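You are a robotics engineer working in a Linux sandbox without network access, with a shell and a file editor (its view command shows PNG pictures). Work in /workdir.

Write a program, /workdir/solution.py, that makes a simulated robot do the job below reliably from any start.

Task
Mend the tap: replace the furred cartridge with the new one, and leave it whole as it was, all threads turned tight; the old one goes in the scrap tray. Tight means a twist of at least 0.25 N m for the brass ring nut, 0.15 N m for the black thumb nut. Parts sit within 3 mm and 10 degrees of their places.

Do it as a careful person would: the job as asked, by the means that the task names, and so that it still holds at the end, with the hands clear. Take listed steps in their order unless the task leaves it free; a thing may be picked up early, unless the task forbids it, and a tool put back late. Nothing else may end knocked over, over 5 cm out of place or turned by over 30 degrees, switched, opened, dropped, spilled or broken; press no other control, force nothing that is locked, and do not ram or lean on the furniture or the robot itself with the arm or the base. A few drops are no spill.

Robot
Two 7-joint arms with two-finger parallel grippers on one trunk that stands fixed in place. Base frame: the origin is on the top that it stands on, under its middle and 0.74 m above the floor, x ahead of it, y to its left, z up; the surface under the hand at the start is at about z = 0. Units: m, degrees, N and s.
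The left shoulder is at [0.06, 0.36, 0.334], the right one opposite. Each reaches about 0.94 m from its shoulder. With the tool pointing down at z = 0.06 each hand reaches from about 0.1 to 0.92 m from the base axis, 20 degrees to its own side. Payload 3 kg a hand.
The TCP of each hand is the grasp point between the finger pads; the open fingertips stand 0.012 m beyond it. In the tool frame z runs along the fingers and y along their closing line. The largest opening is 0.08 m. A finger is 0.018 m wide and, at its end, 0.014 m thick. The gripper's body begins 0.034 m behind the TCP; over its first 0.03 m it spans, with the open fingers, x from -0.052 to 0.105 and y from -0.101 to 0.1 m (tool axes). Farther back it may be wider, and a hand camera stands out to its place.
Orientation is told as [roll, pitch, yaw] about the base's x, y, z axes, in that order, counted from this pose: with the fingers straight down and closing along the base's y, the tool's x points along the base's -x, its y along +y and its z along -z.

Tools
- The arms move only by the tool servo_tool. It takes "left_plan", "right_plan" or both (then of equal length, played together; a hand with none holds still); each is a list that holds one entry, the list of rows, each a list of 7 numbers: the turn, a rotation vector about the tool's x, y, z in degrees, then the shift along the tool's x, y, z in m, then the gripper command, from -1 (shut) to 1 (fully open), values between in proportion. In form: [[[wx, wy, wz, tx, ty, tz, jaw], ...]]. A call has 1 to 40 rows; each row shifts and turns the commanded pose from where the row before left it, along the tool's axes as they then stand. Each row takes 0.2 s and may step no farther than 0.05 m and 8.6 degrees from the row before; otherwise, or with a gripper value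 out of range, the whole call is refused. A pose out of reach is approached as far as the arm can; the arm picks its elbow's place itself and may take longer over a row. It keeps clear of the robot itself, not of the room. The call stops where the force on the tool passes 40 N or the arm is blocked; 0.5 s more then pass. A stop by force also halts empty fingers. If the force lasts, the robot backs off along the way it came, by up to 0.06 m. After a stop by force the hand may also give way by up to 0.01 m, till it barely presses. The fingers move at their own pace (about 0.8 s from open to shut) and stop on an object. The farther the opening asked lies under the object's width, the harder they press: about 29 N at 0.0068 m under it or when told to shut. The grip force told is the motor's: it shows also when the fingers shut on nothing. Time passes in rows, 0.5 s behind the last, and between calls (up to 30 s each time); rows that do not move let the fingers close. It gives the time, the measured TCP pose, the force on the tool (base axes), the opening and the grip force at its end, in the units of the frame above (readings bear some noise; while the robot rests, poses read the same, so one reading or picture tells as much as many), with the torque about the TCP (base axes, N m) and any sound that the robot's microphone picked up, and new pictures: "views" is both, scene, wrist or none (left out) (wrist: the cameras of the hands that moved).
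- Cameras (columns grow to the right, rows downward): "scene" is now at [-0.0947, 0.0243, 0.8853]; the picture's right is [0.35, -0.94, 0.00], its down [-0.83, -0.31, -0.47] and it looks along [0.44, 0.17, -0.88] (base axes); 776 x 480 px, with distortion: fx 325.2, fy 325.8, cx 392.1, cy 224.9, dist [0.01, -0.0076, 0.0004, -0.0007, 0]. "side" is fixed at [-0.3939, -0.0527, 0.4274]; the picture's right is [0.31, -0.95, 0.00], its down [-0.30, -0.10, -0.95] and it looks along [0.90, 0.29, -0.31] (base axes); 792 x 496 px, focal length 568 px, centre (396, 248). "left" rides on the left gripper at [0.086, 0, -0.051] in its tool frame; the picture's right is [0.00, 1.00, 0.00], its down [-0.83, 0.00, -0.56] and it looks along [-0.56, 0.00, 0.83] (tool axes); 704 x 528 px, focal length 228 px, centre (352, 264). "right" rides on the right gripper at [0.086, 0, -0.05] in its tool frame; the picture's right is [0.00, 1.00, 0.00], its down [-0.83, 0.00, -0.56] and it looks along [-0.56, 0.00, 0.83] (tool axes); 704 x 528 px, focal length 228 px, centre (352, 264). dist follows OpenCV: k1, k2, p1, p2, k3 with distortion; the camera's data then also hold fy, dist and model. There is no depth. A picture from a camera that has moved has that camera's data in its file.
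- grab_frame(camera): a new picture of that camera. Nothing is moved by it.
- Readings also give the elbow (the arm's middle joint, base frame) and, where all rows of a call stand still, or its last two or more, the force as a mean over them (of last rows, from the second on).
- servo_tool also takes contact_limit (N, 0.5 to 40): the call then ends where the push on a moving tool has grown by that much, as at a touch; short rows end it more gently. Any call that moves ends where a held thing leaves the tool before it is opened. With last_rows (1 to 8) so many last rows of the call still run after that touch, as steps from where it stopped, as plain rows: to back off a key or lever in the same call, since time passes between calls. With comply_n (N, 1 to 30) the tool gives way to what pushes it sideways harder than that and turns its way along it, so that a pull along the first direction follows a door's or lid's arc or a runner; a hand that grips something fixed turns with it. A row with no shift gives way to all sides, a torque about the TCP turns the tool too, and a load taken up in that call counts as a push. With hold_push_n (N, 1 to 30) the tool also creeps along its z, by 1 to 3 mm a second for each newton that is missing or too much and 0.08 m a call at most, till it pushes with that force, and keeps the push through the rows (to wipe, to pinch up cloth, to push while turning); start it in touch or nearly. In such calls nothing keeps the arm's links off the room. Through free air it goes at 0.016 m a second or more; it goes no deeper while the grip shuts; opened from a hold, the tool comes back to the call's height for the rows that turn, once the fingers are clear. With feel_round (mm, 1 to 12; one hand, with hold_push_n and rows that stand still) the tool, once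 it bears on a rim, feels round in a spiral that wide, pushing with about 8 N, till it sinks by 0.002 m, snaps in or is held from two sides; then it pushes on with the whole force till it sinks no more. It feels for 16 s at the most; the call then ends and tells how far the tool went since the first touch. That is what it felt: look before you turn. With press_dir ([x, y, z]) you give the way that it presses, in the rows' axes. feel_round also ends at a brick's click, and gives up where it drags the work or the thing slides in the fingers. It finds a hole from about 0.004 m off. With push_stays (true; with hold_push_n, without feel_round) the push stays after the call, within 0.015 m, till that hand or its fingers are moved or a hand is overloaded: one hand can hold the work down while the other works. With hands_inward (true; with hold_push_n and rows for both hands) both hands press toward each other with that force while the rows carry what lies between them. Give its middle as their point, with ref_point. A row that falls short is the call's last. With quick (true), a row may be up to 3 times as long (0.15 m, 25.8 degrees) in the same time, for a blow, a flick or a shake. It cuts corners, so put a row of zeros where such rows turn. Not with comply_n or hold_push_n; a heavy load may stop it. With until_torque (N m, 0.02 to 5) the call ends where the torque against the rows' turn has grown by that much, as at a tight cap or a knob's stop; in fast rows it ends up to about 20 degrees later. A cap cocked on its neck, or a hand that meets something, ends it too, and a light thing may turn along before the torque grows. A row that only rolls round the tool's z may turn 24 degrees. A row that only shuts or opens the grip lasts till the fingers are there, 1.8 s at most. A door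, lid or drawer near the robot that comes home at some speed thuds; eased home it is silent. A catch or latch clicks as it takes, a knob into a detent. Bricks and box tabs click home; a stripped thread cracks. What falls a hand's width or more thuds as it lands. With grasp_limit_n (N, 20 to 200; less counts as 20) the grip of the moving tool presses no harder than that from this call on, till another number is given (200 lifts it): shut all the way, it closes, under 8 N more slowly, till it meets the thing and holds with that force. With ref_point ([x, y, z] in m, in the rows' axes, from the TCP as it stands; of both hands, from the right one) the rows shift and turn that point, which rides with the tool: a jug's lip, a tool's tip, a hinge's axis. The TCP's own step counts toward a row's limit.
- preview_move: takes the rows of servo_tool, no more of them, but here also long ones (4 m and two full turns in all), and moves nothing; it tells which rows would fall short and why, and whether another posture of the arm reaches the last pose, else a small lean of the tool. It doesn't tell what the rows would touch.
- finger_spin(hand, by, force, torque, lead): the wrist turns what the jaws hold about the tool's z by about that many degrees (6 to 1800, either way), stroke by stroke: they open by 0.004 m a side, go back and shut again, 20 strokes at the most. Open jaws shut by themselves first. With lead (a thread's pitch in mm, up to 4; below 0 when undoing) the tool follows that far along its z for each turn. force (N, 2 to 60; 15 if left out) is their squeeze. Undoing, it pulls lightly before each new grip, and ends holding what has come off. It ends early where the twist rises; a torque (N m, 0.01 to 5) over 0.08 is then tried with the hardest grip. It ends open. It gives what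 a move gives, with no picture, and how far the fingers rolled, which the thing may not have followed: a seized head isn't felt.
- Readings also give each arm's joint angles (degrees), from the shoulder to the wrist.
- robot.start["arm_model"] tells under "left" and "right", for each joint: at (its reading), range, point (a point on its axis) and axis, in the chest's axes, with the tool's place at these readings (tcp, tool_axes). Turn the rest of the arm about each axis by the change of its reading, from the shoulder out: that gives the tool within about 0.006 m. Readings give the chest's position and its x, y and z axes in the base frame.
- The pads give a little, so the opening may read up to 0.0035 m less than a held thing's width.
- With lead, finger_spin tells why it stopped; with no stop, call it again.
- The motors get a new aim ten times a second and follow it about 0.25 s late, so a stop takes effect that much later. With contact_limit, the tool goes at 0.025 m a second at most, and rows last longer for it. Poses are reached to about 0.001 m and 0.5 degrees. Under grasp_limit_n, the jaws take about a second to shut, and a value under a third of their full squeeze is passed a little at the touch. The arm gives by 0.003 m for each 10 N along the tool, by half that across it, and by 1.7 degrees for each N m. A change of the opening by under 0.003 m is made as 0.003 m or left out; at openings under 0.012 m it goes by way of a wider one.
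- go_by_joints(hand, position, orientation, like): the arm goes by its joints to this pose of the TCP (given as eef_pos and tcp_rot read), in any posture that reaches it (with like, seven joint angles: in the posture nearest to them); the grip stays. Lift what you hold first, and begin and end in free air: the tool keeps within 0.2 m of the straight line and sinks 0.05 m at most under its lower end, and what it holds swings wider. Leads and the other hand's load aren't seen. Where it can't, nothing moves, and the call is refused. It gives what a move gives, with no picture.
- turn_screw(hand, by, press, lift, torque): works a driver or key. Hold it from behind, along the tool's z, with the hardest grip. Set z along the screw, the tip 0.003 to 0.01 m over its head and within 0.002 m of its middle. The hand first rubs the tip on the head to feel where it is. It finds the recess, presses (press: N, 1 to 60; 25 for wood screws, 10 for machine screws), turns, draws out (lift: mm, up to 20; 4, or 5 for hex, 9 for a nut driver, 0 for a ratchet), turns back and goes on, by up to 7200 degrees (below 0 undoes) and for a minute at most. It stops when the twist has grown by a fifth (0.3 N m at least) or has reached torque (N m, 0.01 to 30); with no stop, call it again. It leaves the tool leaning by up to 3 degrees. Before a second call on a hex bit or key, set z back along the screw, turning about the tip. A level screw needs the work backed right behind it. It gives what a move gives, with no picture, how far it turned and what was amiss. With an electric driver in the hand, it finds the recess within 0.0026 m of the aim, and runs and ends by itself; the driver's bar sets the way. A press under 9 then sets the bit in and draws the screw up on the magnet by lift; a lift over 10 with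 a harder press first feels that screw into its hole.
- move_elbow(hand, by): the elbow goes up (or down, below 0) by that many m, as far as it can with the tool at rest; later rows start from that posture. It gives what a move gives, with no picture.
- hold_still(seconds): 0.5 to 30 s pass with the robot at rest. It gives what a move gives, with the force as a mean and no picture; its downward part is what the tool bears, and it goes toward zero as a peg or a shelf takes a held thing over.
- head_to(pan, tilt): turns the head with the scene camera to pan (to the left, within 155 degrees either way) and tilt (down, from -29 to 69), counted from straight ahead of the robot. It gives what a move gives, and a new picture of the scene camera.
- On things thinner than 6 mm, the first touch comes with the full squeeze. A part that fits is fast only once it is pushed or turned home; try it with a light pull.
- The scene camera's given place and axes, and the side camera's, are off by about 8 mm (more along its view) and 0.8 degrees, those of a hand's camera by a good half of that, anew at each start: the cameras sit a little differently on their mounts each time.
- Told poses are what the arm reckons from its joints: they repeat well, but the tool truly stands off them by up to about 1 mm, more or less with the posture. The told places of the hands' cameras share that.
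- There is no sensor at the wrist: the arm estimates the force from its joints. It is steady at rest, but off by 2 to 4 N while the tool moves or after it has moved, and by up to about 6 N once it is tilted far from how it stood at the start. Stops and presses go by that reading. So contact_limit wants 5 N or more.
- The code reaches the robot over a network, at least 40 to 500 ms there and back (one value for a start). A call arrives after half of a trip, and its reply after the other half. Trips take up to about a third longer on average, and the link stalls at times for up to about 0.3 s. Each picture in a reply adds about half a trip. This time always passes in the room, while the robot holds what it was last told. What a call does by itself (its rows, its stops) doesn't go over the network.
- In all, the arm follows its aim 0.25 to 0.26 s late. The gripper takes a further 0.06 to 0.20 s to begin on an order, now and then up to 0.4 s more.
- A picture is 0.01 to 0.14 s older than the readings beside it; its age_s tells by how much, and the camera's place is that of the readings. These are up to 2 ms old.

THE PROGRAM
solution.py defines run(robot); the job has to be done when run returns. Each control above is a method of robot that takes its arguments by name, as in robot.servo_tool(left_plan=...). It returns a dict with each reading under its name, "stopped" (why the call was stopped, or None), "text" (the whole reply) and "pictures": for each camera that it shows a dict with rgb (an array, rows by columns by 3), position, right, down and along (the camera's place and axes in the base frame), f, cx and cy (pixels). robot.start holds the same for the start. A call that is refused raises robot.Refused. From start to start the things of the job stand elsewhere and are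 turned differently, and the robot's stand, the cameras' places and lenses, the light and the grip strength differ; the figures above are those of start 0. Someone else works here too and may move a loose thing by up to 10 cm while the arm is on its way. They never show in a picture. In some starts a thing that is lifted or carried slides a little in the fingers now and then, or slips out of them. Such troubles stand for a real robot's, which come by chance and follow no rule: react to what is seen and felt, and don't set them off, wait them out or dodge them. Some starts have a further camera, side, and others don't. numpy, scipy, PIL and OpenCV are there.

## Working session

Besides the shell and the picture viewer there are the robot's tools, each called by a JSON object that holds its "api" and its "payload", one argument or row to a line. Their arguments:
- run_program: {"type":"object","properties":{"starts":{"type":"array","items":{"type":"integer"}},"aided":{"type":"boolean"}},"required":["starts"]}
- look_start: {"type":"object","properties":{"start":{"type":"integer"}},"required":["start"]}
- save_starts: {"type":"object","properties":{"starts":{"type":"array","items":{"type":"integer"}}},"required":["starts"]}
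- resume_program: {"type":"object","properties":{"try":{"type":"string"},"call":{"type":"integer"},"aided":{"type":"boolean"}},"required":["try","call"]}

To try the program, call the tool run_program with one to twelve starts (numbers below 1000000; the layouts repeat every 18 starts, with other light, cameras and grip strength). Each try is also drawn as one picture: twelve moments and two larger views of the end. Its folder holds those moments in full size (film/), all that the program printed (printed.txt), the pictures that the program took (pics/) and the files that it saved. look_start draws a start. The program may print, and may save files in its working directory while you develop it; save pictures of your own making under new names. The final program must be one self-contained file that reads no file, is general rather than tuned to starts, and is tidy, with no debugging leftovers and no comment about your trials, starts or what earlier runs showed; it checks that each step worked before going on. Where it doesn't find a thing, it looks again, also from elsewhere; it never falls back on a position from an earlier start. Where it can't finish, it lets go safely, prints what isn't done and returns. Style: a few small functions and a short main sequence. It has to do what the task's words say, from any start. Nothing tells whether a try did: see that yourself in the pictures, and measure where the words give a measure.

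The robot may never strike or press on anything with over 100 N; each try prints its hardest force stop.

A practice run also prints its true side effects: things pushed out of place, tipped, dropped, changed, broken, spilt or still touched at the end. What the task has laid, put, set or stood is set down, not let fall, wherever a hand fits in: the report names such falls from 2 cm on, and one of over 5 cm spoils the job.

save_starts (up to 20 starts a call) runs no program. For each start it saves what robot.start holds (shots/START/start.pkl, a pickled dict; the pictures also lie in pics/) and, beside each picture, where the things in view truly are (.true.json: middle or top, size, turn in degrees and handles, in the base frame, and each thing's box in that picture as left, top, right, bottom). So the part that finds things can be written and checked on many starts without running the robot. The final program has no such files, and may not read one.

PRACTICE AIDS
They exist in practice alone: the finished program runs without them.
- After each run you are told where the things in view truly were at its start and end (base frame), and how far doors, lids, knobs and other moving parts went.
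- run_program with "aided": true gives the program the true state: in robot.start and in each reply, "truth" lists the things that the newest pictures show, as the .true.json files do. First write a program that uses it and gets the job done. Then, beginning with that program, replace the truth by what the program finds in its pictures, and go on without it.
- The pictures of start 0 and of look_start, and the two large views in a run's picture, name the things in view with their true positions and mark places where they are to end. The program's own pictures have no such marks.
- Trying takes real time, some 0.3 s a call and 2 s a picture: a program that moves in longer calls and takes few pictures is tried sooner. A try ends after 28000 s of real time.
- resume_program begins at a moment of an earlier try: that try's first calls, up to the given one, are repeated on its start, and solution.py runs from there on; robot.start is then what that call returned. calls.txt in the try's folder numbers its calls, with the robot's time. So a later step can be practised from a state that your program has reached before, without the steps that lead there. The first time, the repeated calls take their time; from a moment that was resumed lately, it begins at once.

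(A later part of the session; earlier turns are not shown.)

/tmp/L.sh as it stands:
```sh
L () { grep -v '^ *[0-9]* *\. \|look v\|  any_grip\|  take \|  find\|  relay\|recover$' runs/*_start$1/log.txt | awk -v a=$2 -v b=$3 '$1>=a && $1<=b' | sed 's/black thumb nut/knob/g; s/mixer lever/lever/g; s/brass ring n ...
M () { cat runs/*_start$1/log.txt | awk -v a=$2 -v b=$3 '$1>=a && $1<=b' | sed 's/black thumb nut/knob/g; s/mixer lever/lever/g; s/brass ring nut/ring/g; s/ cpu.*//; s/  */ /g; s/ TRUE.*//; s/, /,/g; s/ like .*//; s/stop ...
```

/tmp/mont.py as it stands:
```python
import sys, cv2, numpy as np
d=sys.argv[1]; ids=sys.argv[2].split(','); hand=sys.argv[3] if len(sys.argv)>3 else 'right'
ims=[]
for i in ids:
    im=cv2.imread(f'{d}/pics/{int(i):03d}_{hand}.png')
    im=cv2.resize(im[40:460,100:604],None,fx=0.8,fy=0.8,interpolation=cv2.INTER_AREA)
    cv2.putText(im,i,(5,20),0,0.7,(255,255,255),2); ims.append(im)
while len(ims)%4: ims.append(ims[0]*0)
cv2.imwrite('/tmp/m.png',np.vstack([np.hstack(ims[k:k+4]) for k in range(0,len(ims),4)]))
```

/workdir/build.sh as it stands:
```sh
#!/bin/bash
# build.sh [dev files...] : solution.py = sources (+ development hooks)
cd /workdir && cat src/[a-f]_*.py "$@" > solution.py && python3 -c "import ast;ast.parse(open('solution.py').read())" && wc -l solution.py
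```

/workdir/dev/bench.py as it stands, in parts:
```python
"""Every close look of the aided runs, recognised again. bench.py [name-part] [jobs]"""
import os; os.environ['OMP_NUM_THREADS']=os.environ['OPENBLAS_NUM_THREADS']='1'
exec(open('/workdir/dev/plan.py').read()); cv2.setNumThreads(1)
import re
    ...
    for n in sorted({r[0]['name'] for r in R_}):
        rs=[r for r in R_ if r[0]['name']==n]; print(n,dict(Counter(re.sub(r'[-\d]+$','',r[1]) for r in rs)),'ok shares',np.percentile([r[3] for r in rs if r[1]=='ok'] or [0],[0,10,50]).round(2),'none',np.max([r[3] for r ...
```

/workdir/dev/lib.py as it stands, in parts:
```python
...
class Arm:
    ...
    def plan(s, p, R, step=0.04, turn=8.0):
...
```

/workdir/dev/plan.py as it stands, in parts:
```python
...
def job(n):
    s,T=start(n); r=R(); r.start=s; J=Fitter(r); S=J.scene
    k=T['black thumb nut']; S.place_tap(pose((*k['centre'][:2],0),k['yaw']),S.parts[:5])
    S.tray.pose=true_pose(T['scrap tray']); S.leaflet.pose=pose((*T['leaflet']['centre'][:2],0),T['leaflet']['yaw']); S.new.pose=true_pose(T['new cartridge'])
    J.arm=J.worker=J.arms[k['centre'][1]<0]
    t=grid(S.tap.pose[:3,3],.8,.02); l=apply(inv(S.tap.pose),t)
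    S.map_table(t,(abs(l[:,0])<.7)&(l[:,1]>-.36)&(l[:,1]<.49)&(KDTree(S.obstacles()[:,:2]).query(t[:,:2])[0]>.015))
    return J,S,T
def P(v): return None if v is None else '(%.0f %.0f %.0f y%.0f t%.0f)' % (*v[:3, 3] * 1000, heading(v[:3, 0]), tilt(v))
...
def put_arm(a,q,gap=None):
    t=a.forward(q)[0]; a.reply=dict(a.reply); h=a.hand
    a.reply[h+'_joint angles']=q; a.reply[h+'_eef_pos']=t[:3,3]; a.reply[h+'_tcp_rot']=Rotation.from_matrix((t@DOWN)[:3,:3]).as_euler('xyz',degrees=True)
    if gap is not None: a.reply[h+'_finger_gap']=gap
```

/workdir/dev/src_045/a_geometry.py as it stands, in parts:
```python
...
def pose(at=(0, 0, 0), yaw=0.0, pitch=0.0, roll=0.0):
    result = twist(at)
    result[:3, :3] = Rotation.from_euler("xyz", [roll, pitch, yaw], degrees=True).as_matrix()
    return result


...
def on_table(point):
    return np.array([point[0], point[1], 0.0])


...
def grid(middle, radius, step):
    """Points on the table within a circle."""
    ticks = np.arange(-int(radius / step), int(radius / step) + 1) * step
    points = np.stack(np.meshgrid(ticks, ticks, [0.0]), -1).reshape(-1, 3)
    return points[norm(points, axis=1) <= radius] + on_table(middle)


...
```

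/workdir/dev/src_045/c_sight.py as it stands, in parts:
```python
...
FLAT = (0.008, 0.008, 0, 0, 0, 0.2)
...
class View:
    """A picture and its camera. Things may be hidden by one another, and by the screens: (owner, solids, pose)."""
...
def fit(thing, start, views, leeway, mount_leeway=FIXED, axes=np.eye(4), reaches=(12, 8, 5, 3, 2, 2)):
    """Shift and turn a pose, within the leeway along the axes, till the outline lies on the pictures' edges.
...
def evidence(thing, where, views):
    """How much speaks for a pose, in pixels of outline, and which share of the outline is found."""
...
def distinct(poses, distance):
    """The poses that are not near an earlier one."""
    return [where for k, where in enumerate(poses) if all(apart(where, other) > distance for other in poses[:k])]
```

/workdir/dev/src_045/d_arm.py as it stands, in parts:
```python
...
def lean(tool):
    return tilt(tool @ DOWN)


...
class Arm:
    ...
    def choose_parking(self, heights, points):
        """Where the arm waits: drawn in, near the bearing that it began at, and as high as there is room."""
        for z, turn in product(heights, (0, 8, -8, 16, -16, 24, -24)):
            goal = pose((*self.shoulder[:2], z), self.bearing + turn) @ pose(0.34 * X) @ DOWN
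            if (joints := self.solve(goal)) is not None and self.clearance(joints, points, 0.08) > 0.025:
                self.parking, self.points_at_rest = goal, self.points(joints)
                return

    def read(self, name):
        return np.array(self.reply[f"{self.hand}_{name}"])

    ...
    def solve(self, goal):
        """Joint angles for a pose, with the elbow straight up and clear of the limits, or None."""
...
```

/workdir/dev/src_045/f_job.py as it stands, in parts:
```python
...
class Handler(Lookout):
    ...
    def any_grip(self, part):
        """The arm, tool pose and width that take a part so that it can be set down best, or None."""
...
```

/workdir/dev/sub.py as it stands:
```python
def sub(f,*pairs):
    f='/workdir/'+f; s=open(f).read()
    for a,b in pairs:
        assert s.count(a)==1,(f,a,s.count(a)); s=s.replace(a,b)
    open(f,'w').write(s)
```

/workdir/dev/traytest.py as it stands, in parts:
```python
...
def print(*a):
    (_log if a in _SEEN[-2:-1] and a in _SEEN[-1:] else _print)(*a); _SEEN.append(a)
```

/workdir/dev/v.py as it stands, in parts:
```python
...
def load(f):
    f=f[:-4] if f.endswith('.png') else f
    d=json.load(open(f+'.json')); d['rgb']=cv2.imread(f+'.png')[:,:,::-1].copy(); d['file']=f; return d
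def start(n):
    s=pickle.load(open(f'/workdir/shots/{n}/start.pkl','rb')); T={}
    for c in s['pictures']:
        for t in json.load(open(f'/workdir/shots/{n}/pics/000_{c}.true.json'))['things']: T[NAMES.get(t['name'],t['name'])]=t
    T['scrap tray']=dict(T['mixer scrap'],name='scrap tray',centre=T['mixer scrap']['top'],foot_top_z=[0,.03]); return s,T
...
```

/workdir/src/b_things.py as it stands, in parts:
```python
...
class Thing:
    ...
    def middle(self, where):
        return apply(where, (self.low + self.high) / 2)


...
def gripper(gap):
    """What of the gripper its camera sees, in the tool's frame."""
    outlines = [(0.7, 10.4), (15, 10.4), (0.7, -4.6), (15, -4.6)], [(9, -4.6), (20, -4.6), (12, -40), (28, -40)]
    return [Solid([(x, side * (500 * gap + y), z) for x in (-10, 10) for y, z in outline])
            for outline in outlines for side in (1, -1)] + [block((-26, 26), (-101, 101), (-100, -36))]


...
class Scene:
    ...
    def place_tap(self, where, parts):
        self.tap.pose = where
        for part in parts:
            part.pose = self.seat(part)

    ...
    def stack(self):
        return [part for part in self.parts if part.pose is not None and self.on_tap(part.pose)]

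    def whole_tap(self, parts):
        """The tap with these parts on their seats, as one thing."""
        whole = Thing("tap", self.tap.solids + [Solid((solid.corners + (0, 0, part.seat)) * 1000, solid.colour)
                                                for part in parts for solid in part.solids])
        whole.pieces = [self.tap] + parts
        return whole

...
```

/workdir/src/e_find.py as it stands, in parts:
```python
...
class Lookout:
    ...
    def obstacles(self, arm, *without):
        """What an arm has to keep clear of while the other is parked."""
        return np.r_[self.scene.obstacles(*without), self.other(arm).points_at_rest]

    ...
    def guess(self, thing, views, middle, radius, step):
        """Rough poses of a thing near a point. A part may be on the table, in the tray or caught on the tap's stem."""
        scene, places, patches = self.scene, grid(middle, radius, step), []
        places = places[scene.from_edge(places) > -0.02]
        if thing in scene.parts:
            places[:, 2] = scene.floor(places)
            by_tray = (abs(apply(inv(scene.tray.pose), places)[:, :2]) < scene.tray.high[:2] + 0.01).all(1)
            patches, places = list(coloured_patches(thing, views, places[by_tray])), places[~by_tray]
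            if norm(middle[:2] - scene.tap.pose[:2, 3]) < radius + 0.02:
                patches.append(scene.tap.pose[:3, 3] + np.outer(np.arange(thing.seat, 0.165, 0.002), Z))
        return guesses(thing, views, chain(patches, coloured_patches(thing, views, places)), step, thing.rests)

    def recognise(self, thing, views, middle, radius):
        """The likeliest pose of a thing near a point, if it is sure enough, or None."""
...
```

```bash
cd /workdir && cat src/a_geometry.py src/d_arm.py; cat dev/plan.py; cat dev/mont.py
```

```text
"""Mend the tap: strip it, swap the cartridge and build it up again."""
from contextlib import suppress
from itertools import accumulate, chain, islice, product, takewhile

import cv2
import numpy as np
from numpy.linalg import inv, norm
from scipy.spatial import ConvexHull, KDTree
from scipy.spatial.distance import cdist
from scipy.spatial.transform import Rotation

DOWN = np.diag([-1.0, 1.0, -1.0, 1.0])
TILTS = sorted(range(-55, 56, 5), key=abs)
YAWS = np.arange(0, 360, 18)


class Retry(Exception):
    """A step went wrong in a way that another go may mend."""


class GiveUp(Exception):
    """The job can't be finished."""


# ---------------------------------------------------------------- geometry

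def twist(shift, turn=(0, 0, 0)):
    result = np.eye(4)
    result[:3, :3] = cv2.Rodrigues(np.asarray(turn, float))[0]
    result[:3, 3] = shift
    return result


def pose(at=(0, 0, 0), yaw=0.0, pitch=0.0, roll=0.0):
    result = twist(at)
    result[:3, :3] = Rotation.from_euler("xyz", [roll, pitch, yaw], degrees=True).as_matrix()
    return result


def turn_of(transform):
    return cv2.Rodrigues(transform[:3, :3])[0].ravel()


def apply(transform, points):
    return points @ transform[:3, :3].T + transform[:3, 3]


def raised(transform, by):
    return twist((0, 0, by)) @ transform


def on_table(point):
    return np.array([point[0], point[1], 0.0])


def heading(vector):
    return np.degrees(np.arctan2(vector[1], vector[0]))


def tilt(transform):
    return np.degrees(np.arccos(transform[2, 2].clip(-1, 1)))


def apart(a, b):
    return norm(a[:3, 3] - b[:3, 3])


def turned(a, b):
    return np.degrees(norm(turn_of(inv(a) @ b)))


def between(start, goal, share):
    step = inv(start) @ goal
    return start @ twist(step[:3, 3] * share, turn_of(step) * share)


def bottom(transform, points):
    return apply(transform, points)[:, 2].min()


def grid(middle, radius, step):
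    """Points on the table within a circle."""
    ticks = np.arange(-int(radius / step), int(radius / step) + 1) * step
    points = np.stack(np.meshgrid(ticks, ticks, [0.0]), -1).reshape(-1, 3)
    return points[norm(points, axis=1) <= radius] + on_table(middle)


def box_distance(points, low, high):
    """How near the points come to a box."""
    outside = points - points.clip(low, high)
    return np.sqrt(np.einsum("pk,pk->p", outside, outside).min(initial=1.0))


class Solid:
    """A convex piece of a thing, with points on its edges and faces. It may be open at its top (1) or foot (-1)."""

    def __init__(self, corners_mm, colour="", mouth=0):
        self.corners, self.colour, self.mouth = np.array(corners_mm, float) / 1000, colour, mouth
        hull = ConvexHull(self.corners)
        normals = hull.equations[:, :3]
        spacing = max(0.002, np.ptp(self.corners, axis=0).max() / 50)
        edges, skin = [], []
        for face, (triangle, neighbours) in enumerate(zip(hull.simplices, hull.neighbors)):
            for opposite, other in enumerate(neighbours):
                if other > face and normals[face] @ normals[other] < 0.9999:
                    a, b = self.corners[np.delete(triangle, opposite)]
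                    count = max(1, round(norm(b - a) / spacing))
                    along = (b - a) / count * np.sign(np.cross(normals[face], normals[other]) @ (b - a))
                    edges += [[a + (b - a) * (k + 0.5) / count, along, normals[face], normals[other]]
                              for k in range(count)]
            a, b, c = self.corners[triangle]
            count = int(max(norm(b - a), norm(c - a)) / spacing / 2) + 1
            skin += [a + ((b - a) * i + (c - a) * j) / count for i in range(count + 1) for j in range(count + 1 - i)]
        self.planes = np.unique(hull.equations.round(7), axis=0)
        self.edges, self.skin = np.array(edges), np.array(skin)

    def contains(self, point):
        return (self.planes @ (*point, 1)).max() < 0

    def hides(self, eye, points):
        room = -(self.planes[:, :3] @ eye + self.planes[:, 3]) - 0.0003
        rate = (points - eye) @ self.planes[:, :3].T + 1e-12
        entries, leaves = np.where(rate < 0, room / rate, 0), np.where(rate > 0, room / rate, 1).min(1)
        seen_inside = (self.planes[entries.argmax(1), 2] * self.mouth > 0.99) & (leaves > 0.99)
        return (entries.max(1) < leaves.clip(max=1)) & ~seen_inside


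def lathe(profile, colour="", mouth=0):
    angles = np.radians(np.arange(0, 360, 10))
    return Solid([(r * np.cos(a), r * np.sin(a), z) for r, z in profile for a in angles], colour, mouth)


def hole(radius, z):
    """The rim of a hole, as a disc too thin to hide anything."""
    return lathe([(radius, z - 0.1), (radius, z + 0.1)])


def block(xs, ys, zs, colour=""):
    return Solid([(x, y, z) for x in xs for y in ys for z in zs], colour)


# --------------------------------------------------------------------- arm

def lean(tool):
    return tilt(tool @ DOWN)


def hover(tool):
    """Where the straight, slow approach to a pose begins."""
    return tool @ twist((0, 0, -np.clip(0.2 - tool[2, 3], 0.035, 0.09) - lean(tool) / 1500))


def stages(way, bend, roll):
    """Joint angles along a way, so close that no joint bends and the tool doesn't roll by more between them."""
    return [way[0]] + [joints for a, b in zip(way, way[1:]) for joints in
                       np.linspace(a, b, int((abs(b - a) / ([bend] * 6 + [roll])).max()) + 2)[1:]]


class Arm:
    """One arm: its readings, its kinematics and its moves.

    grasp is the load's pose in the tool's frame; mount corrects the told pose of the hand's camera.
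    aim is the pose that it last set out for; mishaps are such poses after which something went wrong.
    """

    def __init__(self, robot, hand):
        self.robot, self.hand, self.reply = robot, hand, robot.start
        self.model = {key: np.array(value) for key, value in robot.start["arm_model"][hand].items()}
        self.chest, self.home = np.eye(4), np.eye(4)
        self.chest[:3] = np.c_[np.transpose(robot.start["chest axes"]), robot.start["chest position"]]
        self.home[:3] = np.c_[self.model["tool_axes"].T, self.model["tcp"]]
        self.screws = np.zeros((7, 4, 4))
        self.screws[:, :3, :3] = np.cross(np.eye(3), self.model["axis"][:, None])
        self.screws[:, :3, 3] = np.cross(self.model["point"], self.model["axis"])
        self.shoulder, self.side = apply(self.chest, self.model["point"][0]), self.model["axis"][0, 2]
        self.jaw, self.mount, self.calibrated = 1.0, np.eye(4), False
        self.load = self.grasp = self.held_gap = None
        self.aim, self.mishaps, self.snapped = self.pose, [], False
        self.bearing = heading(self.pose[:3, 3] - self.shoulder)
        self.choose_parking([0.4], np.zeros((1, 3)))

    def choose_parking(self, heights, points):
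        """Where the arm waits: drawn in, near the bearing that it began at, and as high as there is room."""
        for z, turn in product(heights, (0, 8, -8, 16, -16, 24, -24)):
            goal = pose((*self.shoulder[:2], z), self.bearing + turn) @ pose(0.34 * X) @ DOWN
            if (joints := self.solve(goal)) is not None and self.clearance(joints, points, 0.08) > 0.025:
                self.parking, self.points_at_rest = goal, self.points(joints)
                return

    def read(self, name):
        return np.array(self.reply[f"{self.hand}_{name}"])

    @property
    def pose(self):
        return pose(self.read("eef_pos"), *self.read("tcp_rot")[::-1]) @ DOWN

    @property
    def gap(self):
        return float(self.read("finger_gap"))

    @property
    def parked(self):
        return apart(self.pose, self.parking) < 0.02

    @property
    def slipped(self):
        return self.load and ("left the tool" in (self.reply["stopped"] or "") or abs(self.gap - self.held_gap) > 0.004)

    def forward(self, joints):
        """The tool's pose, and each joint's place and axis."""
        angles = np.radians(joints - self.model["at"])[:, None, None]
        steps = np.eye(4) + np.sin(angles) * self.screws + (1 - np.cos(angles)) * self.screws @ self.screws
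        links = np.array(list(accumulate(steps, np.matmul, initial=self.chest)))[1:]
        places, axes = [np.einsum("jik,jk->ji", links[:, :3, :3], self.model[key]) for key in ("point", "axis")]
        return links[-1] @ self.home, places + links[:, :3, 3], axes

    def refine(self, joints, goal):
        """Joint angles for a pose, found from a guess with the third joint left as it is, or None."""
        for _ in range(14):
            tool, places, axes = self.forward(joints)
            error = np.r_[goal[:3, 3] - tool[:3, 3], turn_of(goal @ inv(tool))]
            if norm(error) < 2e-4:
                return joints
            jacobian = np.c_[np.cross(axes, tool[:3, 3] - places), axes].T * [1, 1, 0, 1, 1, 1, 1]
            step = jacobian.T @ np.linalg.solve(jacobian @ jacobian.T + 1e-4 * np.eye(6), error)
            joints = joints + np.degrees(step) / max(1, abs(step).max() / 0.4)
        return None

    def room(self, joints):
        return np.minimum(joints - self.model["range"][:, 0], self.model["range"][:, 1] - joints)

    def solve(self, goal):
        """Joint angles for a pose, with the elbow straight up and clear of the limits, or None."""
        bearing = heading(goal[:3, 3] - 0.2 * goal[:3, 2] - self.shoulder)
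        roll = bearing + 90 - heading(goal[:3, 1] + goal[:3, 2] * goal[2, 1] / (1.001 - goal[2, 2]))
        joints = self.refine(np.array([self.side * bearing, 0, 0, 140, 0, 40, self.side * roll]), goal)
        if joints is None:
            return None
        middle = self.model["range"].mean(1)
        joints = (joints - middle + 180) % 360 + middle - 180
        return joints if (self.room(joints) > [20, 10, 0, 0.5, 15, 12, 10]).all() and joints[3] > 35 else None

    def wrist(self, joints):
        """The tool's pose, and the middles of balls of 0.07 m that cover the wrist, the forearm and the elbow."""
        tool, places, _ = self.forward(joints)
        return tool, np.array([tool[:3, 3] - 0.155 * tool[:3, 2], tool[:3, 3] - 0.23 * tool[:3, 2],
                               *np.linspace(places[5], places[3], 4)])

    def points(self, joints):
        """Points that stand for this hand, wrist and shoulder, for the other arm to keep clear of."""
        tool, balls = self.wrist(joints)
        hinge = self.forward(joints)[2][1]
        shoulder = self.shoulder + np.r_[np.outer((-0.07, 0.07), hinge), np.outer((0, -0.1, -0.2), Z)]
        hand, spokes = apply(tool, hand_points(self.gap)), Rotation.create_group("I").apply(X)
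        return np.concatenate([hand, *(balls[:, None] + 0.07 * spokes), *(shoulder[:, None] + 0.1 * spokes)])

    def hand_clearance(self, tool, points, gap):
        """How near the hand and its load come to the points, and the gripper's body to the table."""
        local = apply(inv(tool), points[cdist([tool[:3, 3] - 0.04 * tool[:3, 2]], points)[0] < 0.16])
        of_load = box_distance(apply(inv(self.grasp), local), self.load.low, self.load.high) if self.load else 1
        return min(hand_distance(local, gap), of_load, bottom(tool, BODY_CORNERS))

    def clearance(self, joints, points, gap):
        """The same for all of the arm from the elbow on."""
        tool, balls = self.wrist(joints)
        return min(self.hand_clearance(tool, points, gap), cdist(balls, points).min() - 0.07, balls[:, 2].min() - 0.07)

    def mishaps_near(self, goal):
        return sum(apart(goal, mishap) < 0.04 and turned(goal, mishap) < 25 for mishap in self.mishaps)

    def cost(self, goal, points, gap, margin):
        """How awkward it is to come down to a pose; infinite if it is out of reach or too near the points."""
        if self.hand_clearance(goal, points, gap) < margin or (low := self.solve(goal)) is None:
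            return np.inf
        high = self.solve(hover(goal))
        if high is None or self.clearance(high, points, gap) < 0.022:
            return np.inf
        if self.solve(between(goal, hover(goal), 0.5)) is None or any(
                self.clearance(joints, points, gap) < margin for joints in np.linspace(low, high, 4, endpoint=False)):
            return np.inf
        strain = 1 - np.minimum(self.room(low), self.room(high)) / [30, 20, 1, 8, 30, 20, 60]
        roll = abs(high[6] - self.read("joint angles")[6])
        return strain.clip(0).sum() + roll / 400 + 2 * self.mishaps_near(hover(goal))

    def free_opening(self, goal, points, width):
        """How wide the jaws may be at a pose, to shut on something of that width without meeting the points."""
        gaps = np.linspace(width, opening(width), 4)
        return max(takewhile(lambda gap: self.hand_clearance(goal, points, gap) > 0.001, gaps), default=0)

    def grip_cost(self, goal, points, width, margin=0.001):
        gap = self.free_opening(goal, points, width)
        return self.cost(goal, points, gap, margin) if gap > width else np.inf

    def call(self, tool, **options):
        """Use a tool of the robot; tell why it stopped, if it did."""
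        self.reply = getattr(self.robot, tool)(**options)
        self.snapped |= "snap" in str(self.reply.get("heard"))
        if self.slipped:
            raise Retry(f"the {self.load.name} slipped")
        return self.reply["stopped"] or ""

    def follow(self, path, **options):
        """Run through the poses, one a row."""
        steps = [inv(a) @ b for a, b in zip([self.pose] + path, path)]
        rows = [[*np.degrees(turn_of(step)).tolist(), *step[:3, 3].tolist(), self.jaw] for step in steps]
        for first in range(0, len(rows), 40):
            plan = {f"{self.hand}_plan": [rows[first:first + 40]]}
            if stopped := self.call("servo_tool", views="none", **plan, **options):
                return stopped
        return ""

    def move(self, goal, step=0.012, **options):
        start = self.pose
        rows = int(max(apart(start, goal) / step, turned(start, goal) / 6)) + 1
        return self.follow([between(start, goal, (k + 1) / rows) for k in range(rows)], **options)

    def settle(self, goal, within=0.0005):
        """Go straight to a pose, in a few goes if need be."""
        for _ in range(4):
            if apart(self.pose, goal) < within and turned(self.pose, goal) < 1200 * within:
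                return
            if stopped := self.move(goal):
                raise Retry(f"the {self.hand} hand was stopped ({stopped})")
        if apart(self.pose, goal) > 0.004:
            raise Retry(f"the {self.hand} hand fell short")

    def creep(self, goal, force=7):
        """Go toward a pose till something is touched, the last bit very slowly; tell how far short it ended."""
        if (way := apart(self.pose, goal)) > 0.02:
            self.move(between(goal, self.pose, 0.012 / way), step=0.005, contact_limit=force)
        self.move(goal, step=0.0012, contact_limit=force)
        return apart(self.pose, goal)

    def press(self, force):
        """Push down on what is just under the tool, so slowly that the force is hardly passed."""
        self.move(raised(self.pose, -0.018), step=0.0006, contact_limit=force)

    def wind_back(self, way):
        """Roll the hand back, so that the wrist has room for strokes that way (1 is clockwise)."""
        start, angle = self.pose, self.side * (self.model["range"][6].mean() - self.read("joint angles")[6]) - 100 * way
        self.follow([start @ pose(yaw=roll) for roll in np.linspace(0, angle, int(abs(angle) / 8) + 2)[1:]])

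    def jaws(self, gap):
        self.jaw = float(np.clip(gap / 0.04 - 1, -1, 1))
        self.follow([self.pose])

    def close_on(self, goal, width):
        """From over a pose, come down to it and shut the jaws on something of that width."""
        if self.creep(goal) > 0.004:
            raise Retry("the fingers met something on the way down")
        self.settle(goal)
        self.jaws(0)
        if abs(self.gap - width) > 0.004:
            raise Retry("the jaws did not get what they were to take")

    def hold(self, part, grasp):
        self.load, self.grasp, self.held_gap, self.jaw, part.pose = part, grasp, self.gap, -1.0, None

    def rise(self):
        """Draw the hand straight back, and bring the elbow up if turning a nut has swung it aside."""
        stopped = self.move(hover(self.pose), step=0.008)
        if not stopped and abs(self.read("joint angles")[2]) > 45:
            self.wind_back(0)
            self.call("move_elbow", hand=self.hand, by=0.3)
        return stopped

    def withdraw(self):
        self.jaws(opening(self.gap))
        self.rise()

    def let_go(self):
        self.load.pose, self.load = self.pose @ self.grasp, None
        self.withdraw()

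    def in_free_air(self, joints, points):
        tool = self.forward(joints)[0]
        lowest = bottom(tool @ self.grasp, self.load.corners) if self.load else tool[2, 3]
        return lowest > 0.05 and self.clearance(joints, points, self.gap) > 0.02

    def route(self, goal, points):
        """The lowest and straightest clear way to over a pose, as joint angles to pass, or None."""
        now = self.read("joint angles")
        for detour, height in product((0, -0.07, 0.07, -0.14, 0.14), np.arange(0.1, 0.5, 0.025)):
            first, last = [raised(end, max(0, height - end[2, 3])) for end in (self.pose, goal)]
            way = [self.refine(now, first), self.solve(last)]
            if way[0] is None or self.room(way[0]).min() < (-3 if lean(first) < 3 else 1):
                way[0] = now
            if detour and way[1] is not None:
                halfway = self.forward(np.mean(way, axis=0))[0]
                outward = pose(yaw=heading(halfway[:3, 3] - self.shoulder))[:3, 0]
                way.insert(1, self.solve(twist(detour * outward) @ halfway))
            if any(joints is None for joints in way):
                continue
            if all(self.in_free_air(joints, points) for joints in stages(way, 4, 10)):
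                return way
        return None

    def swing(self, joints):
        """Go by the joints to a posture; if that is refused, follow the same way in rows."""
        tool = self.forward(joints)[0]
        orientation = Rotation.from_matrix((tool @ DOWN)[:3, :3]).as_euler("xyz", degrees=True)
        try:
            stopped = self.call("go_by_joints", hand=self.hand, position=tool[:3, 3].tolist(),
                                orientation=orientation.tolist(), like=joints.tolist())
        except self.robot.Refused:
            stopped = self.follow([self.forward(on)[0] for on in stages([self.read("joint angles"), joints], 1, 3)[1:]])
        if stopped or apart(self.pose, tool) > 0.02:
            raise Retry(f"the {self.hand} hand did not get there ({stopped or 'out of reach'})")

    def travel(self, goal, points):
        """Rise, go across by the joints in short stages, and come down to a pose."""
        self.aim = goal
        if apart(self.pose, goal) < 0.015 and turned(self.pose, goal) < 16:
            return self.settle(goal, 0.0015)
        if (way := self.route(goal, points)) is None:
            raise Retry("there is no free way for the hand")
        if (rise := self.forward(way[0])[0][2, 3] - self.pose[2, 3]) > 0.005:
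            self.move(raised(self.pose, rise))
        for joints in stages([self.read("joint angles")] + way[1:], 60, 360)[1:]:
            self.swing(joints)
        self.settle(goal, 0.0015)
import sys; sys.path.insert(0,'/workdir')
exec(open('/workdir/dev/v.py').read())
for f in ('d_arm','e_find','f_job'): exec(compile(open(os.environ.get('SRC','/workdir/src')+f'/{f}.py').read(),f,'exec'))
class R:
    class Refused(Exception): pass
def job(n):
    s,T=start(n); r=R(); r.start=s; J=Fitter(r); S=J.scene
    k=T['black thumb nut']; S.place_tap(pose((*k['centre'][:2],0),k['yaw']),S.parts[:5])
    S.tray.pose=true_pose(T['scrap tray']); S.leaflet.pose=pose((*T['leaflet']['centre'][:2],0),T['leaflet']['yaw']); S.new.pose=true_pose(T['new cartridge'])
    J.arm=J.worker=J.arms[k['centre'][1]<0]
    t=grid(S.tap.pose[:3,3],.8,.02); l=apply(inv(S.tap.pose),t)
    S.map_table(t,(abs(l[:,0])<.7)&(l[:,1]>-.36)&(l[:,1]<.49)&(KDTree(S.obstacles()[:,:2]).query(t[:,:2])[0]>.015))
    return J,S,T
def P(v): return None if v is None else '(%.0f %.0f %.0f y%.0f t%.0f)' % (*v[:3, 3] * 1000, heading(v[:3, 0]), tilt(v))
def state(run,v,layout,ql=None,qr=None):
    """The job as it stood at a picture, with the arms at these joints."""
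    J,_,T=job(layout); S0=J.scene; S,vs=replay(run,v); S.table,S.sides=S0.table,S0.sides; J.scene=S
    if S.wall.pose is None: S.wall.pose=S0.wall.pose
    for a,q in zip(J.arms,(ql,qr)): put_arm(a,a.solve(a.parking) if q is None else np.array(q,float))
    return J,S,vs
def put_arm(a,q,gap=None):
    t=a.forward(q)[0]; a.reply=dict(a.reply); h=a.hand
    a.reply[h+'_joint angles']=q; a.reply[h+'_eef_pos']=t[:3,3]; a.reply[h+'_tcp_rot']=Rotation.from_matrix((t@DOWN)[:3,:3]).as_euler('xyz',degrees=True)
    if gap is not None: a.reply[h+'_finger_gap']=gap
"""mont.py run_dir call,call,... -> /tmp/m.png"""
import sys, cv2, numpy as np, glob
d=sys.argv[1]; ids=sys.argv[2].split(',')
grabs=[l.split()[0] for l in open(d+'/calls.txt') if 'grab_frame' in l or 'head_to' in l]
pics=[p for p in sorted(glob.glob(d+'/pics/*.png')) if '/000_' not in p]
ims=[]
for i in ids:
    im=cv2.imread(pics[grabs.index(i)])
    im=cv2.resize(im[40:460,100:604],None,fx=0.8,fy=0.8,interpolation=cv2.INTER_AREA)
    cv2.putText(im,i,(5,20),0,0.7,(255,255,255),2); ims.append(im)
while len(ims)%4: ims.append(ims[0]*0)
cv2.imwrite('/tmp/m.png',np.vstack([np.hstack(ims[k:k+4]) for k in range(0,len(ims),4)]))
```

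```bash
cd /workdir && python dev/mont.py runs/046_start222 163,165,167,185,187,189 && sed -n 140,200p runs/046_start222/calls.txt | cut -c1-170; ls runs/046_start222
```

```text
140 475.4 s go_by_joints
141 477.6 s go_by_joints
142 477.7 s grab_frame
143 481.8 s servo_tool
144 484.7 s servo_tool
145 485.8 s servo_tool
146 488.8 s servo_tool
147 488.9 s grab_frame
148 490.4 s servo_tool
149 492.2 s go_by_joints
150 494.0 s go_by_joints
151 494.1 s grab_frame
152 496.7 s servo_tool
153 499.5 s servo_tool
154 500.3 s servo_tool
155 501.1 s servo_tool
156 501.9 s servo_tool
157 503.1 s servo_tool
158 505.4 s servo_tool
159 508.0 s servo_tool
160 509.0 s servo_tool
161 510.7 s servo_tool
162 513.7 s go_by_joints
163 513.8 s grab_frame
164 517.6 s go_by_joints
165 517.8 s grab_frame
166 521.6 s go_by_joints
167 521.7 s grab_frame
168 528.8 s go_by_joints
169 528.9 s grab_frame
170 530.2 s servo_tool
171 534.0 s go_by_joints
172 535.2 s servo_tool
173 535.3 s grab_frame
174 539.1 s go_by_joints
175 539.2 s grab_frame
176 548.2 s go_by_joints
177 548.4 s grab_frame
178 552.2 s go_by_joints
179 552.3 s grab_frame
180 554.0 s servo_tool
181 557.8 s go_by_joints
182 558.8 s servo_tool
183 558.9 s grab_frame
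184 568.3 s go_by_joints
185 568.5 s grab_frame
186 572.3 s go_by_joints
187 572.4 s grab_frame
188 576.2 s go_by_joints
189 576.3 s grab_frame
190 587.4 s go_by_joints
191 587.5 s grab_frame
192 591.3 s go_by_joints
193 591.4 s grab_frame
194 595.2 s go_by_joints
195 595.3 s grab_frame
196 603.8 s go_by_joints
197 603.9 s grab_frame
198 607.7 s go_by_joints
199 607.8 s grab_frame
200 611.6 s go_by_joints
calls.txt
film
film.png
pics
printed.txt
solution.py
```

View /tmp/m.png

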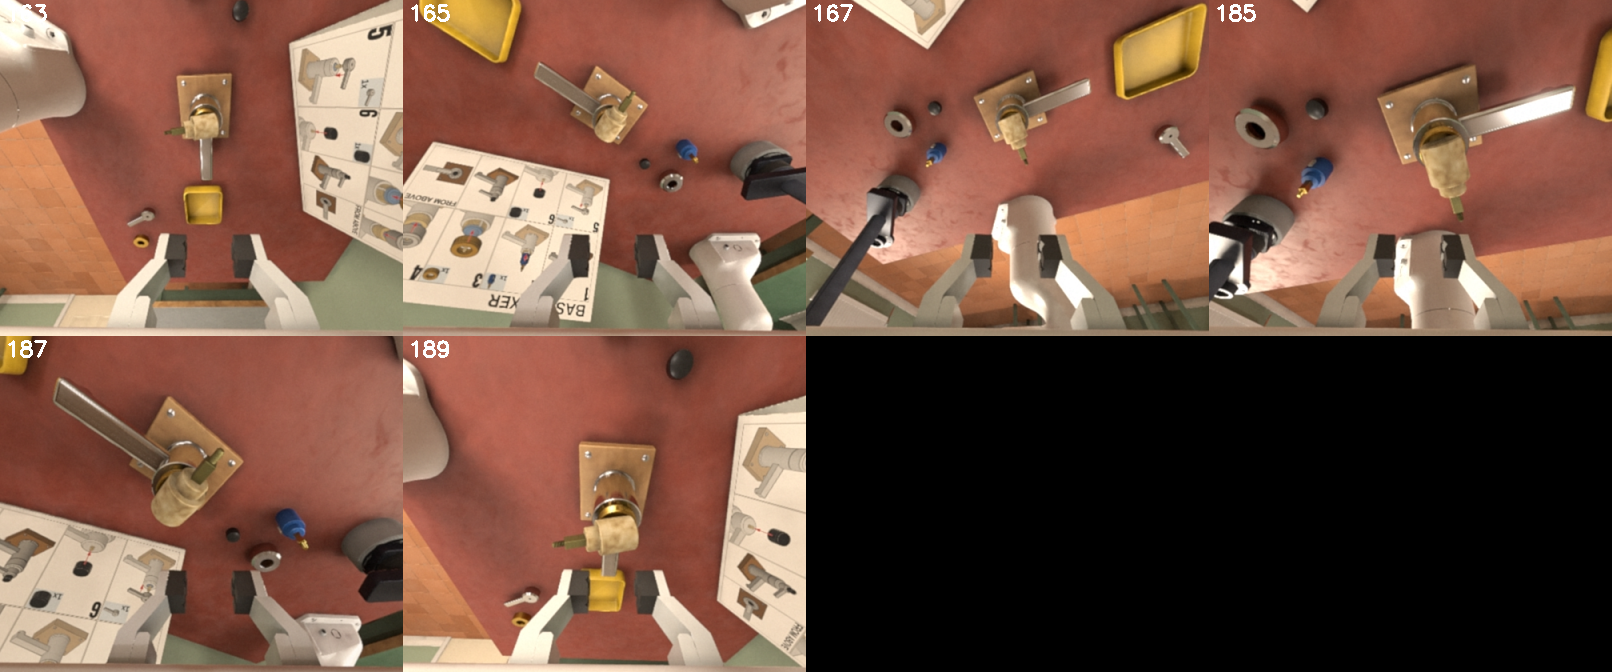

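```bash
cd /workdir && cp -r src dev/src_046 && cat > dev/tap222.py <<'EOF'
import os; os.environ['OMP_NUM_THREADS']=os.environ['OPENBLAS_NUM_THREADS']='1'
exec(open('/workdir/dev/plan.py').read())
d='/workdir/runs/046_start222'
grabs=[int(l.split()[0]) for l in open(d+'/calls.txt') if 'grab_frame' in l]
pics=[p for p in sorted(glob.glob(d+'/pics/*.png')) if '/000_' not in p]
J,S,T=job(222%18)
C=np.eye(4); C[:3]=np.transpose([(0,1,0),(-.829,0,-.559),(-.559,0,.829),(.086,0,-.05)])
def view(i,mount=np.eye(4),gap=.031):
    v=View(load(pics[grabs.index(i)]),S,mount); v.screens=[(None,gripper(gap),v.told@inv(C))]; return v
vs=[view(i,gap=.08) for i in grabs[:6]]
whole=S.whole_tap(S.stack())
w=fit(whole,S.tap.pose,vs,FLAT,(0.003, 0.003, 0.005) + (0.005,) * 3,reaches=(20, 16, 12, 8, 6, 4, 3, 2, 2)); M=inv(vs[0].told)@vs[0].pose; print(P(w),evidence(whole,w,vs))
S.place_tap(w,[])
for p in S.parts[:5]: p.pose=None
_lk=likeliest; SH_=[0,0]
def likeliest(*a,**k): r=_lk(*a,**k); SH_[:]=r; return r
thing=S.old
vs=[view(i,M) for i in (163,165,167)]; station=on_table((vs[0].told@inv(C))[:3,3]); c=time.process_time()
starts = distinct(J.guess(thing, vs, station, 0.4, thing.size / 12), thing.size / 8)
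leads = [fit(thing, start, vs, FLAT, reaches=(5, 3, 2, 2)) for start in starts[:20]]
print([(P(l),np.round(evidence(thing,l,vs),2).tolist()) for l in distinct(sorted(leads, key=lambda lead: -evidence(thing, lead, vs)[0]), thing.size / 2)[:3]],'cpu %.1f'%(time.process_time()-c))
vs=[view(i,M) for i in (185,187,189)]; at=on_table((vs[0].told@inv(C))[:3,3]); c=time.process_time()
w=J.recognise(thing,vs,at,.02+thing.size/2); print((at*1000).round()[:2],'z%.2f'%vs[0].pose[2,3],P(SH_[0]),'%.2f'%SH_[1],w is not None,'cpu %.1f'%(time.process_time()-c))
if w is not None:
    print(P(w),(thing.middle(w)*1000).round(1)); thing.pose=w
    for a in J.arms: a.choose_parking((0.62, 0.56, 0.5), S.obstacles()); put_arm(a,a.solve(a.parking))
    g=J.any_grip(thing); print(g and (g[0].hand,P(g[1]),lean(g[1]),g[2]))
EOF
python dev/tap222.py
cat > /tmp/e.py <<'EOF'
exec(open('/workdir/dev/sub.py').read())
sub('src/e_find.py',
('''A part may be on the table, in the tray or caught on the tap's stem."""''','''A part may be on the table, in the tray or caught on top of the tap."""'''),
('''                patches.append(scene.tap.pose[:3, 3] + np.outer(np.arange(thing.seat, 0.165, 0.002), Z))
''','''                stem = scene.tap.pose[:3, 3] + np.outer(np.arange(thing.seat, 0.165, 0.002), Z)
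                patches += [stem, np.concatenate([stem[::2] + aside for aside in grid((0, 0), 0.025, 0.005)])]
'''))
EOF
python /tmp/e.py; python dev/tap222.py; cat dev/bench.py
```

```text
(318 -191 -0 y-45 t0) (np.float64(3879.3796958239136), np.float64(0.5352627270619918))
[('(310 -255 17 y44 t90)', [11.96, 0.32]), ('(466 -72 17 y67 t90)', [-3.0, 0.28]), ('(399 -24 18 y44 t90)', [-5.03, 0.2])] cpu 3.9
[ 291. -178.] z0.26 (299 -141 36 y69 t90) 0.14 False cpu 6.7
(318 -191 -0 y-45 t0) (np.float64(3879.3796958239136), np.float64(0.5352627270619918))
[('(326 -176 131 y-112 t90)', [27.18, 0.32]), ('(310 -255 17 y44 t90)', [11.96, 0.32]), ('(399 -24 18 y44 t90)', [-5.03, 0.2])] cpu 5.0
[ 291. -178.] z0.26 (328 -181 118 y-42 t75) 0.52 True cpu 9.6
(328 -181 118 y-42 t75) [ 301.4 -208.5  126.7]
('left', '(285 -226 135 y48 t175)', np.float64(4.999999999999992), 0.009)
"""Every close look of the aided runs, recognised again. bench.py [name-part] [jobs]"""
import os; os.environ['OMP_NUM_THREADS']=os.environ['OPENBLAS_NUM_THREADS']='1'
exec(open('/workdir/dev/plan.py').read()); cv2.setNumThreads(1)
import re
def events(pattern='0[12]*'):
    out=[]
    for f in sorted(glob.glob(f'/workdir/runs/{pattern}/log.txt')):
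        run=f.split('/')[-2]; cur=None
        for l in open(f):
            if m:=re.match(r' *(\d+) +inspect ([a-z ]+?)(@\(.*\))? \[(.*)\]',l): cur=dict(run=run,t=int(m[1]),name=m[2],at=np.array(eval(m[4]))/1000,vs=[])
            elif cur and (m:=re.search(r'look v(\d+)',l)): cur['vs'].append(int(m[1]))
            elif cur and '= recognise' in l:
                cur['said']=re.sub(r' TRUE.*| cpu.*','',l.split(cur['name'])[1]).strip()
                if cur['vs'] and os.path.exists(f'/workdir/runs/{run}/v{cur["vs"][0]:03d}.json'): out.append(cur)
                cur=None
    return out
def setup(e):
    n=int(e['run'].split('start')[1])%18; J,S,_=state(e['run'],e['vs'][0],n); S,vs=replay(e['run'],*e['vs']); S.table,S.sides=J.scene.table,J.scene.sides; J.scene=S
    thing=[t for t in S.things if t.name==e['name']][0]; thing.pose=None
    T=[t for v in vs for t in v.d['truth'] if {'cartridge':'new cartridge','mixer scrap':'scrap tray'}.get(t['name'],t['name'])==e['name']]
    return J,S,vs,thing,(T[0] if T else None)
def judge(thing,w,T,at):
    if T is None: return 'ok-none' if w is None else 'FALSE?'
    c=np.array(T.get('centre') or T['top']); far=norm((c-at)[:2])>0.02+thing.size/2
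    if w is None: return 'ok-far' if far else 'MISS'
    d=norm((thing.middle(w)-c)[:2]); dy=(heading(w[:3,0])-T['yaw']+180)%360-180
    if d>0.003: return 'OFF%.0f'%(d*1000)
    if abs(tilt(w)-T.get('tilt',0))>12: return 'TILT'
    if getattr(thing,'sides',0) and T['tilt']<5 and abs(dy)>7: return 'YAW%.0f'%dy
    return 'ok'
if __name__=='__main__':
    from multiprocessing import Pool
    from collections import Counter
    _lk=likeliest; SHARE=[0]
    def likeliest(*a,**k): r=_lk(*a,**k); SHARE[0]=r[1]; return r
    def one(e):
        J,S,vs,thing,T=setup(e)
        if not any(v.d['truth'] for v in vs): return None
        c=time.process_time(); w=J.recognise(thing,vs,e['at'],0.02+thing.size/2)
        return e,judge(thing,w,T,e['at']),P(w),SHARE[0],T and (T.get('centre'),T.get('yaw'),T.get('tilt')),time.process_time()-c
    E=[e for e in events(os.environ.get('RUNS','0[12]*')) if sys.argv[1] in e['name'] and json.load(open(f'/workdir/runs/{e["run"]}/v{e["vs"][0]:03d}.json'))['truth']]
    seen={}
    for e in E: seen.setdefault((e['run'],e['name'],*(e['at'][:2]/.04).round(),str([t.get('centre') for t in json.load(open(f'/workdir/runs/{e["run"]}/v{e["vs"][0]:03d}.json'))['truth'] if t['name']==e['name']])),e)
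    E=[e for e in seen.values() if e['name'][:3] not in ('new','scr','fur') or sys.argv[1]]; print(len(E),flush=True)
    with Pool(2) as p: R_=[r for r in p.map(one,E,1) if r]
    for e,v,w,s,T,c in R_:
        if not v.startswith('ok') or os.environ.get('ALL'): print(e['run'],e['t'],e['vs'],e['name'][:5],v,w,'%.2f'%s,T)
    for n in sorted({r[0]['name'] for r in R_}):
        rs=[r for r in R_ if r[0]['name']==n]; print(n,dict(Counter(re.sub(r'[-\d]+$','',r[1]) for r in rs)),'ok shares',np.percentile([r[3] for r in rs if r[1]=='ok'] or [0],[0,10,50]).round(2),'none',np.max([r[3] for r in rs if r[1].startswith('ok-')] or [0]).round(2),'cpu %.1f'%np.mean([r[5] for r in rs]))
```

```bash
cd /workdir && python - <<'EOF'
s=open('dev/bench.py').read()
if 'NEAR' not in s:
    s=s.replace("or sys.argv[1]]; print(len(E),flush=True)","""or sys.argv[1] or os.environ.get('NEAR')]
    if os.environ.get('NEAR'):
        taps={n:np.array(start(n)[1]['black thumb nut']['centre'][:2]) for n in range(18)}
        E=[e for e in E if norm(e['at'][:2]-taps[int(e['run'].split('start')[1])%18])<0.09 and e['name'][:3]!='scr']
    print(len(E),flush=True)""")
    open('dev/bench.py','w').write(s)
EOF
nproc; time NEAR=1 RUNS='0*' timeout 560 python dev/bench.py '' 2>&1 | cut -c1-200 | tail -40
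```

```text
2
25
045_start3 1815 [227, 228, 229] chrom OFF166 (371 -224 44 y41 t93) 0.47 ([0.479, -0.35, 0.029], 123.0, 146)
black thumb nut {'ok-far': 10, 'ok': 8} ok shares [0.48 0.53 0.7 ] none 0.29 cpu 6.9
chrome cover {'ok-far': 4, 'OFF': 1} ok shares [0. 0. 0.] none 0.41 cpu 10.5
mixer lever {'ok': 1, 'ok-far': 1} ok shares [0.58 0.58 0.58] none 0.35 cpu 23.6
real	2m47.821s
user	5m19.971s
sys	0m0.604s
```

```bash
cd /workdir && time SRC=/workdir/dev/src_046 NEAR=1 RUNS='0*' timeout 560 python dev/bench.py '' 2>&1 | cut -c1-200 | tail; source dev/L.sh; type L | head; grep -n "v227" -A6 runs/045_start3/log.txt | cut -c1-220
```

```text
25
045_start3 1815 [227, 228, 229] chrom OFF166 (371 -224 44 y41 t93) 0.47 ([0.479, -0.35, 0.029], 123.0, 146)
black thumb nut {'ok-far': 10, 'ok': 8} ok shares [0.48 0.53 0.7 ] none 0.29 cpu 6.4
chrome cover {'ok-far': 4, 'OFF': 1} ok shares [0. 0. 0.] none 0.41 cpu 8.0
mixer lever {'ok': 1, 'ok-far': 1} ok shares [0.58 0.58 0.58] none 0.35 cpu 19.1
L is a function
L () 
{ 
    grep -v '^ *[0-9]* *\. \|look v\|  any_grip\|  take \|  find\|  relay\|recover$' $(ls -d /workdir/runs/*_start$1 | tail -1)/log.txt | awk -v a=$2 -v b=$3 '$1>=a && $1<=b' | sed 's/black thumb nut/knob/g; s/mixer lever/lever/g; s/brass ring nut/ring/g; s/ cpu.*//; s/  */ /g' | cut -c1-170
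}
892: 1826          look v227
893- 1827          . r rows (345.3 -240.8 199.9 y123 t0) gap 79.9 F [-0.5, -0.5, -1.2] q [23, -30, 0, 170, 0, 40, 80]   
894- 1831          . r joints (345.8 -240.6 199.6 y-112 t0) gap 79.9 F [0.0, 0.4, -0.3] q [23, -30, 0, 170, 0, 40, -45] like [23, -30, 0, 170, 0, 40, -45]  
895- 1832          . r rows (345.5 -240.5 166.4 y-113 t0) gap 79.9 F [-0.9, -0.4, 1.2] q [23, -24, 0, 172, 0, 32, -44]   
896- 1832          look v228
897- 1836          . r joints (345.7 -240.0 205.8 y13 t0) gap 79.9 F [-0.9, -0.5, -0.3] q [24, -31, -2, 170, -1, 41, -169] like [23, -31, 0, 170, 0, 41, -170]  
898- 1836          look v229
real	2m29.893s
user	4m46.292s
sys	0m0.450s
```

```bash
cd /workdir && ./build.sh && awk 'length>120' solution.py | wc -l && python -c "import ast;ast.parse(open('solution.py').read())"
```

```text
1529 solution.py
0
```

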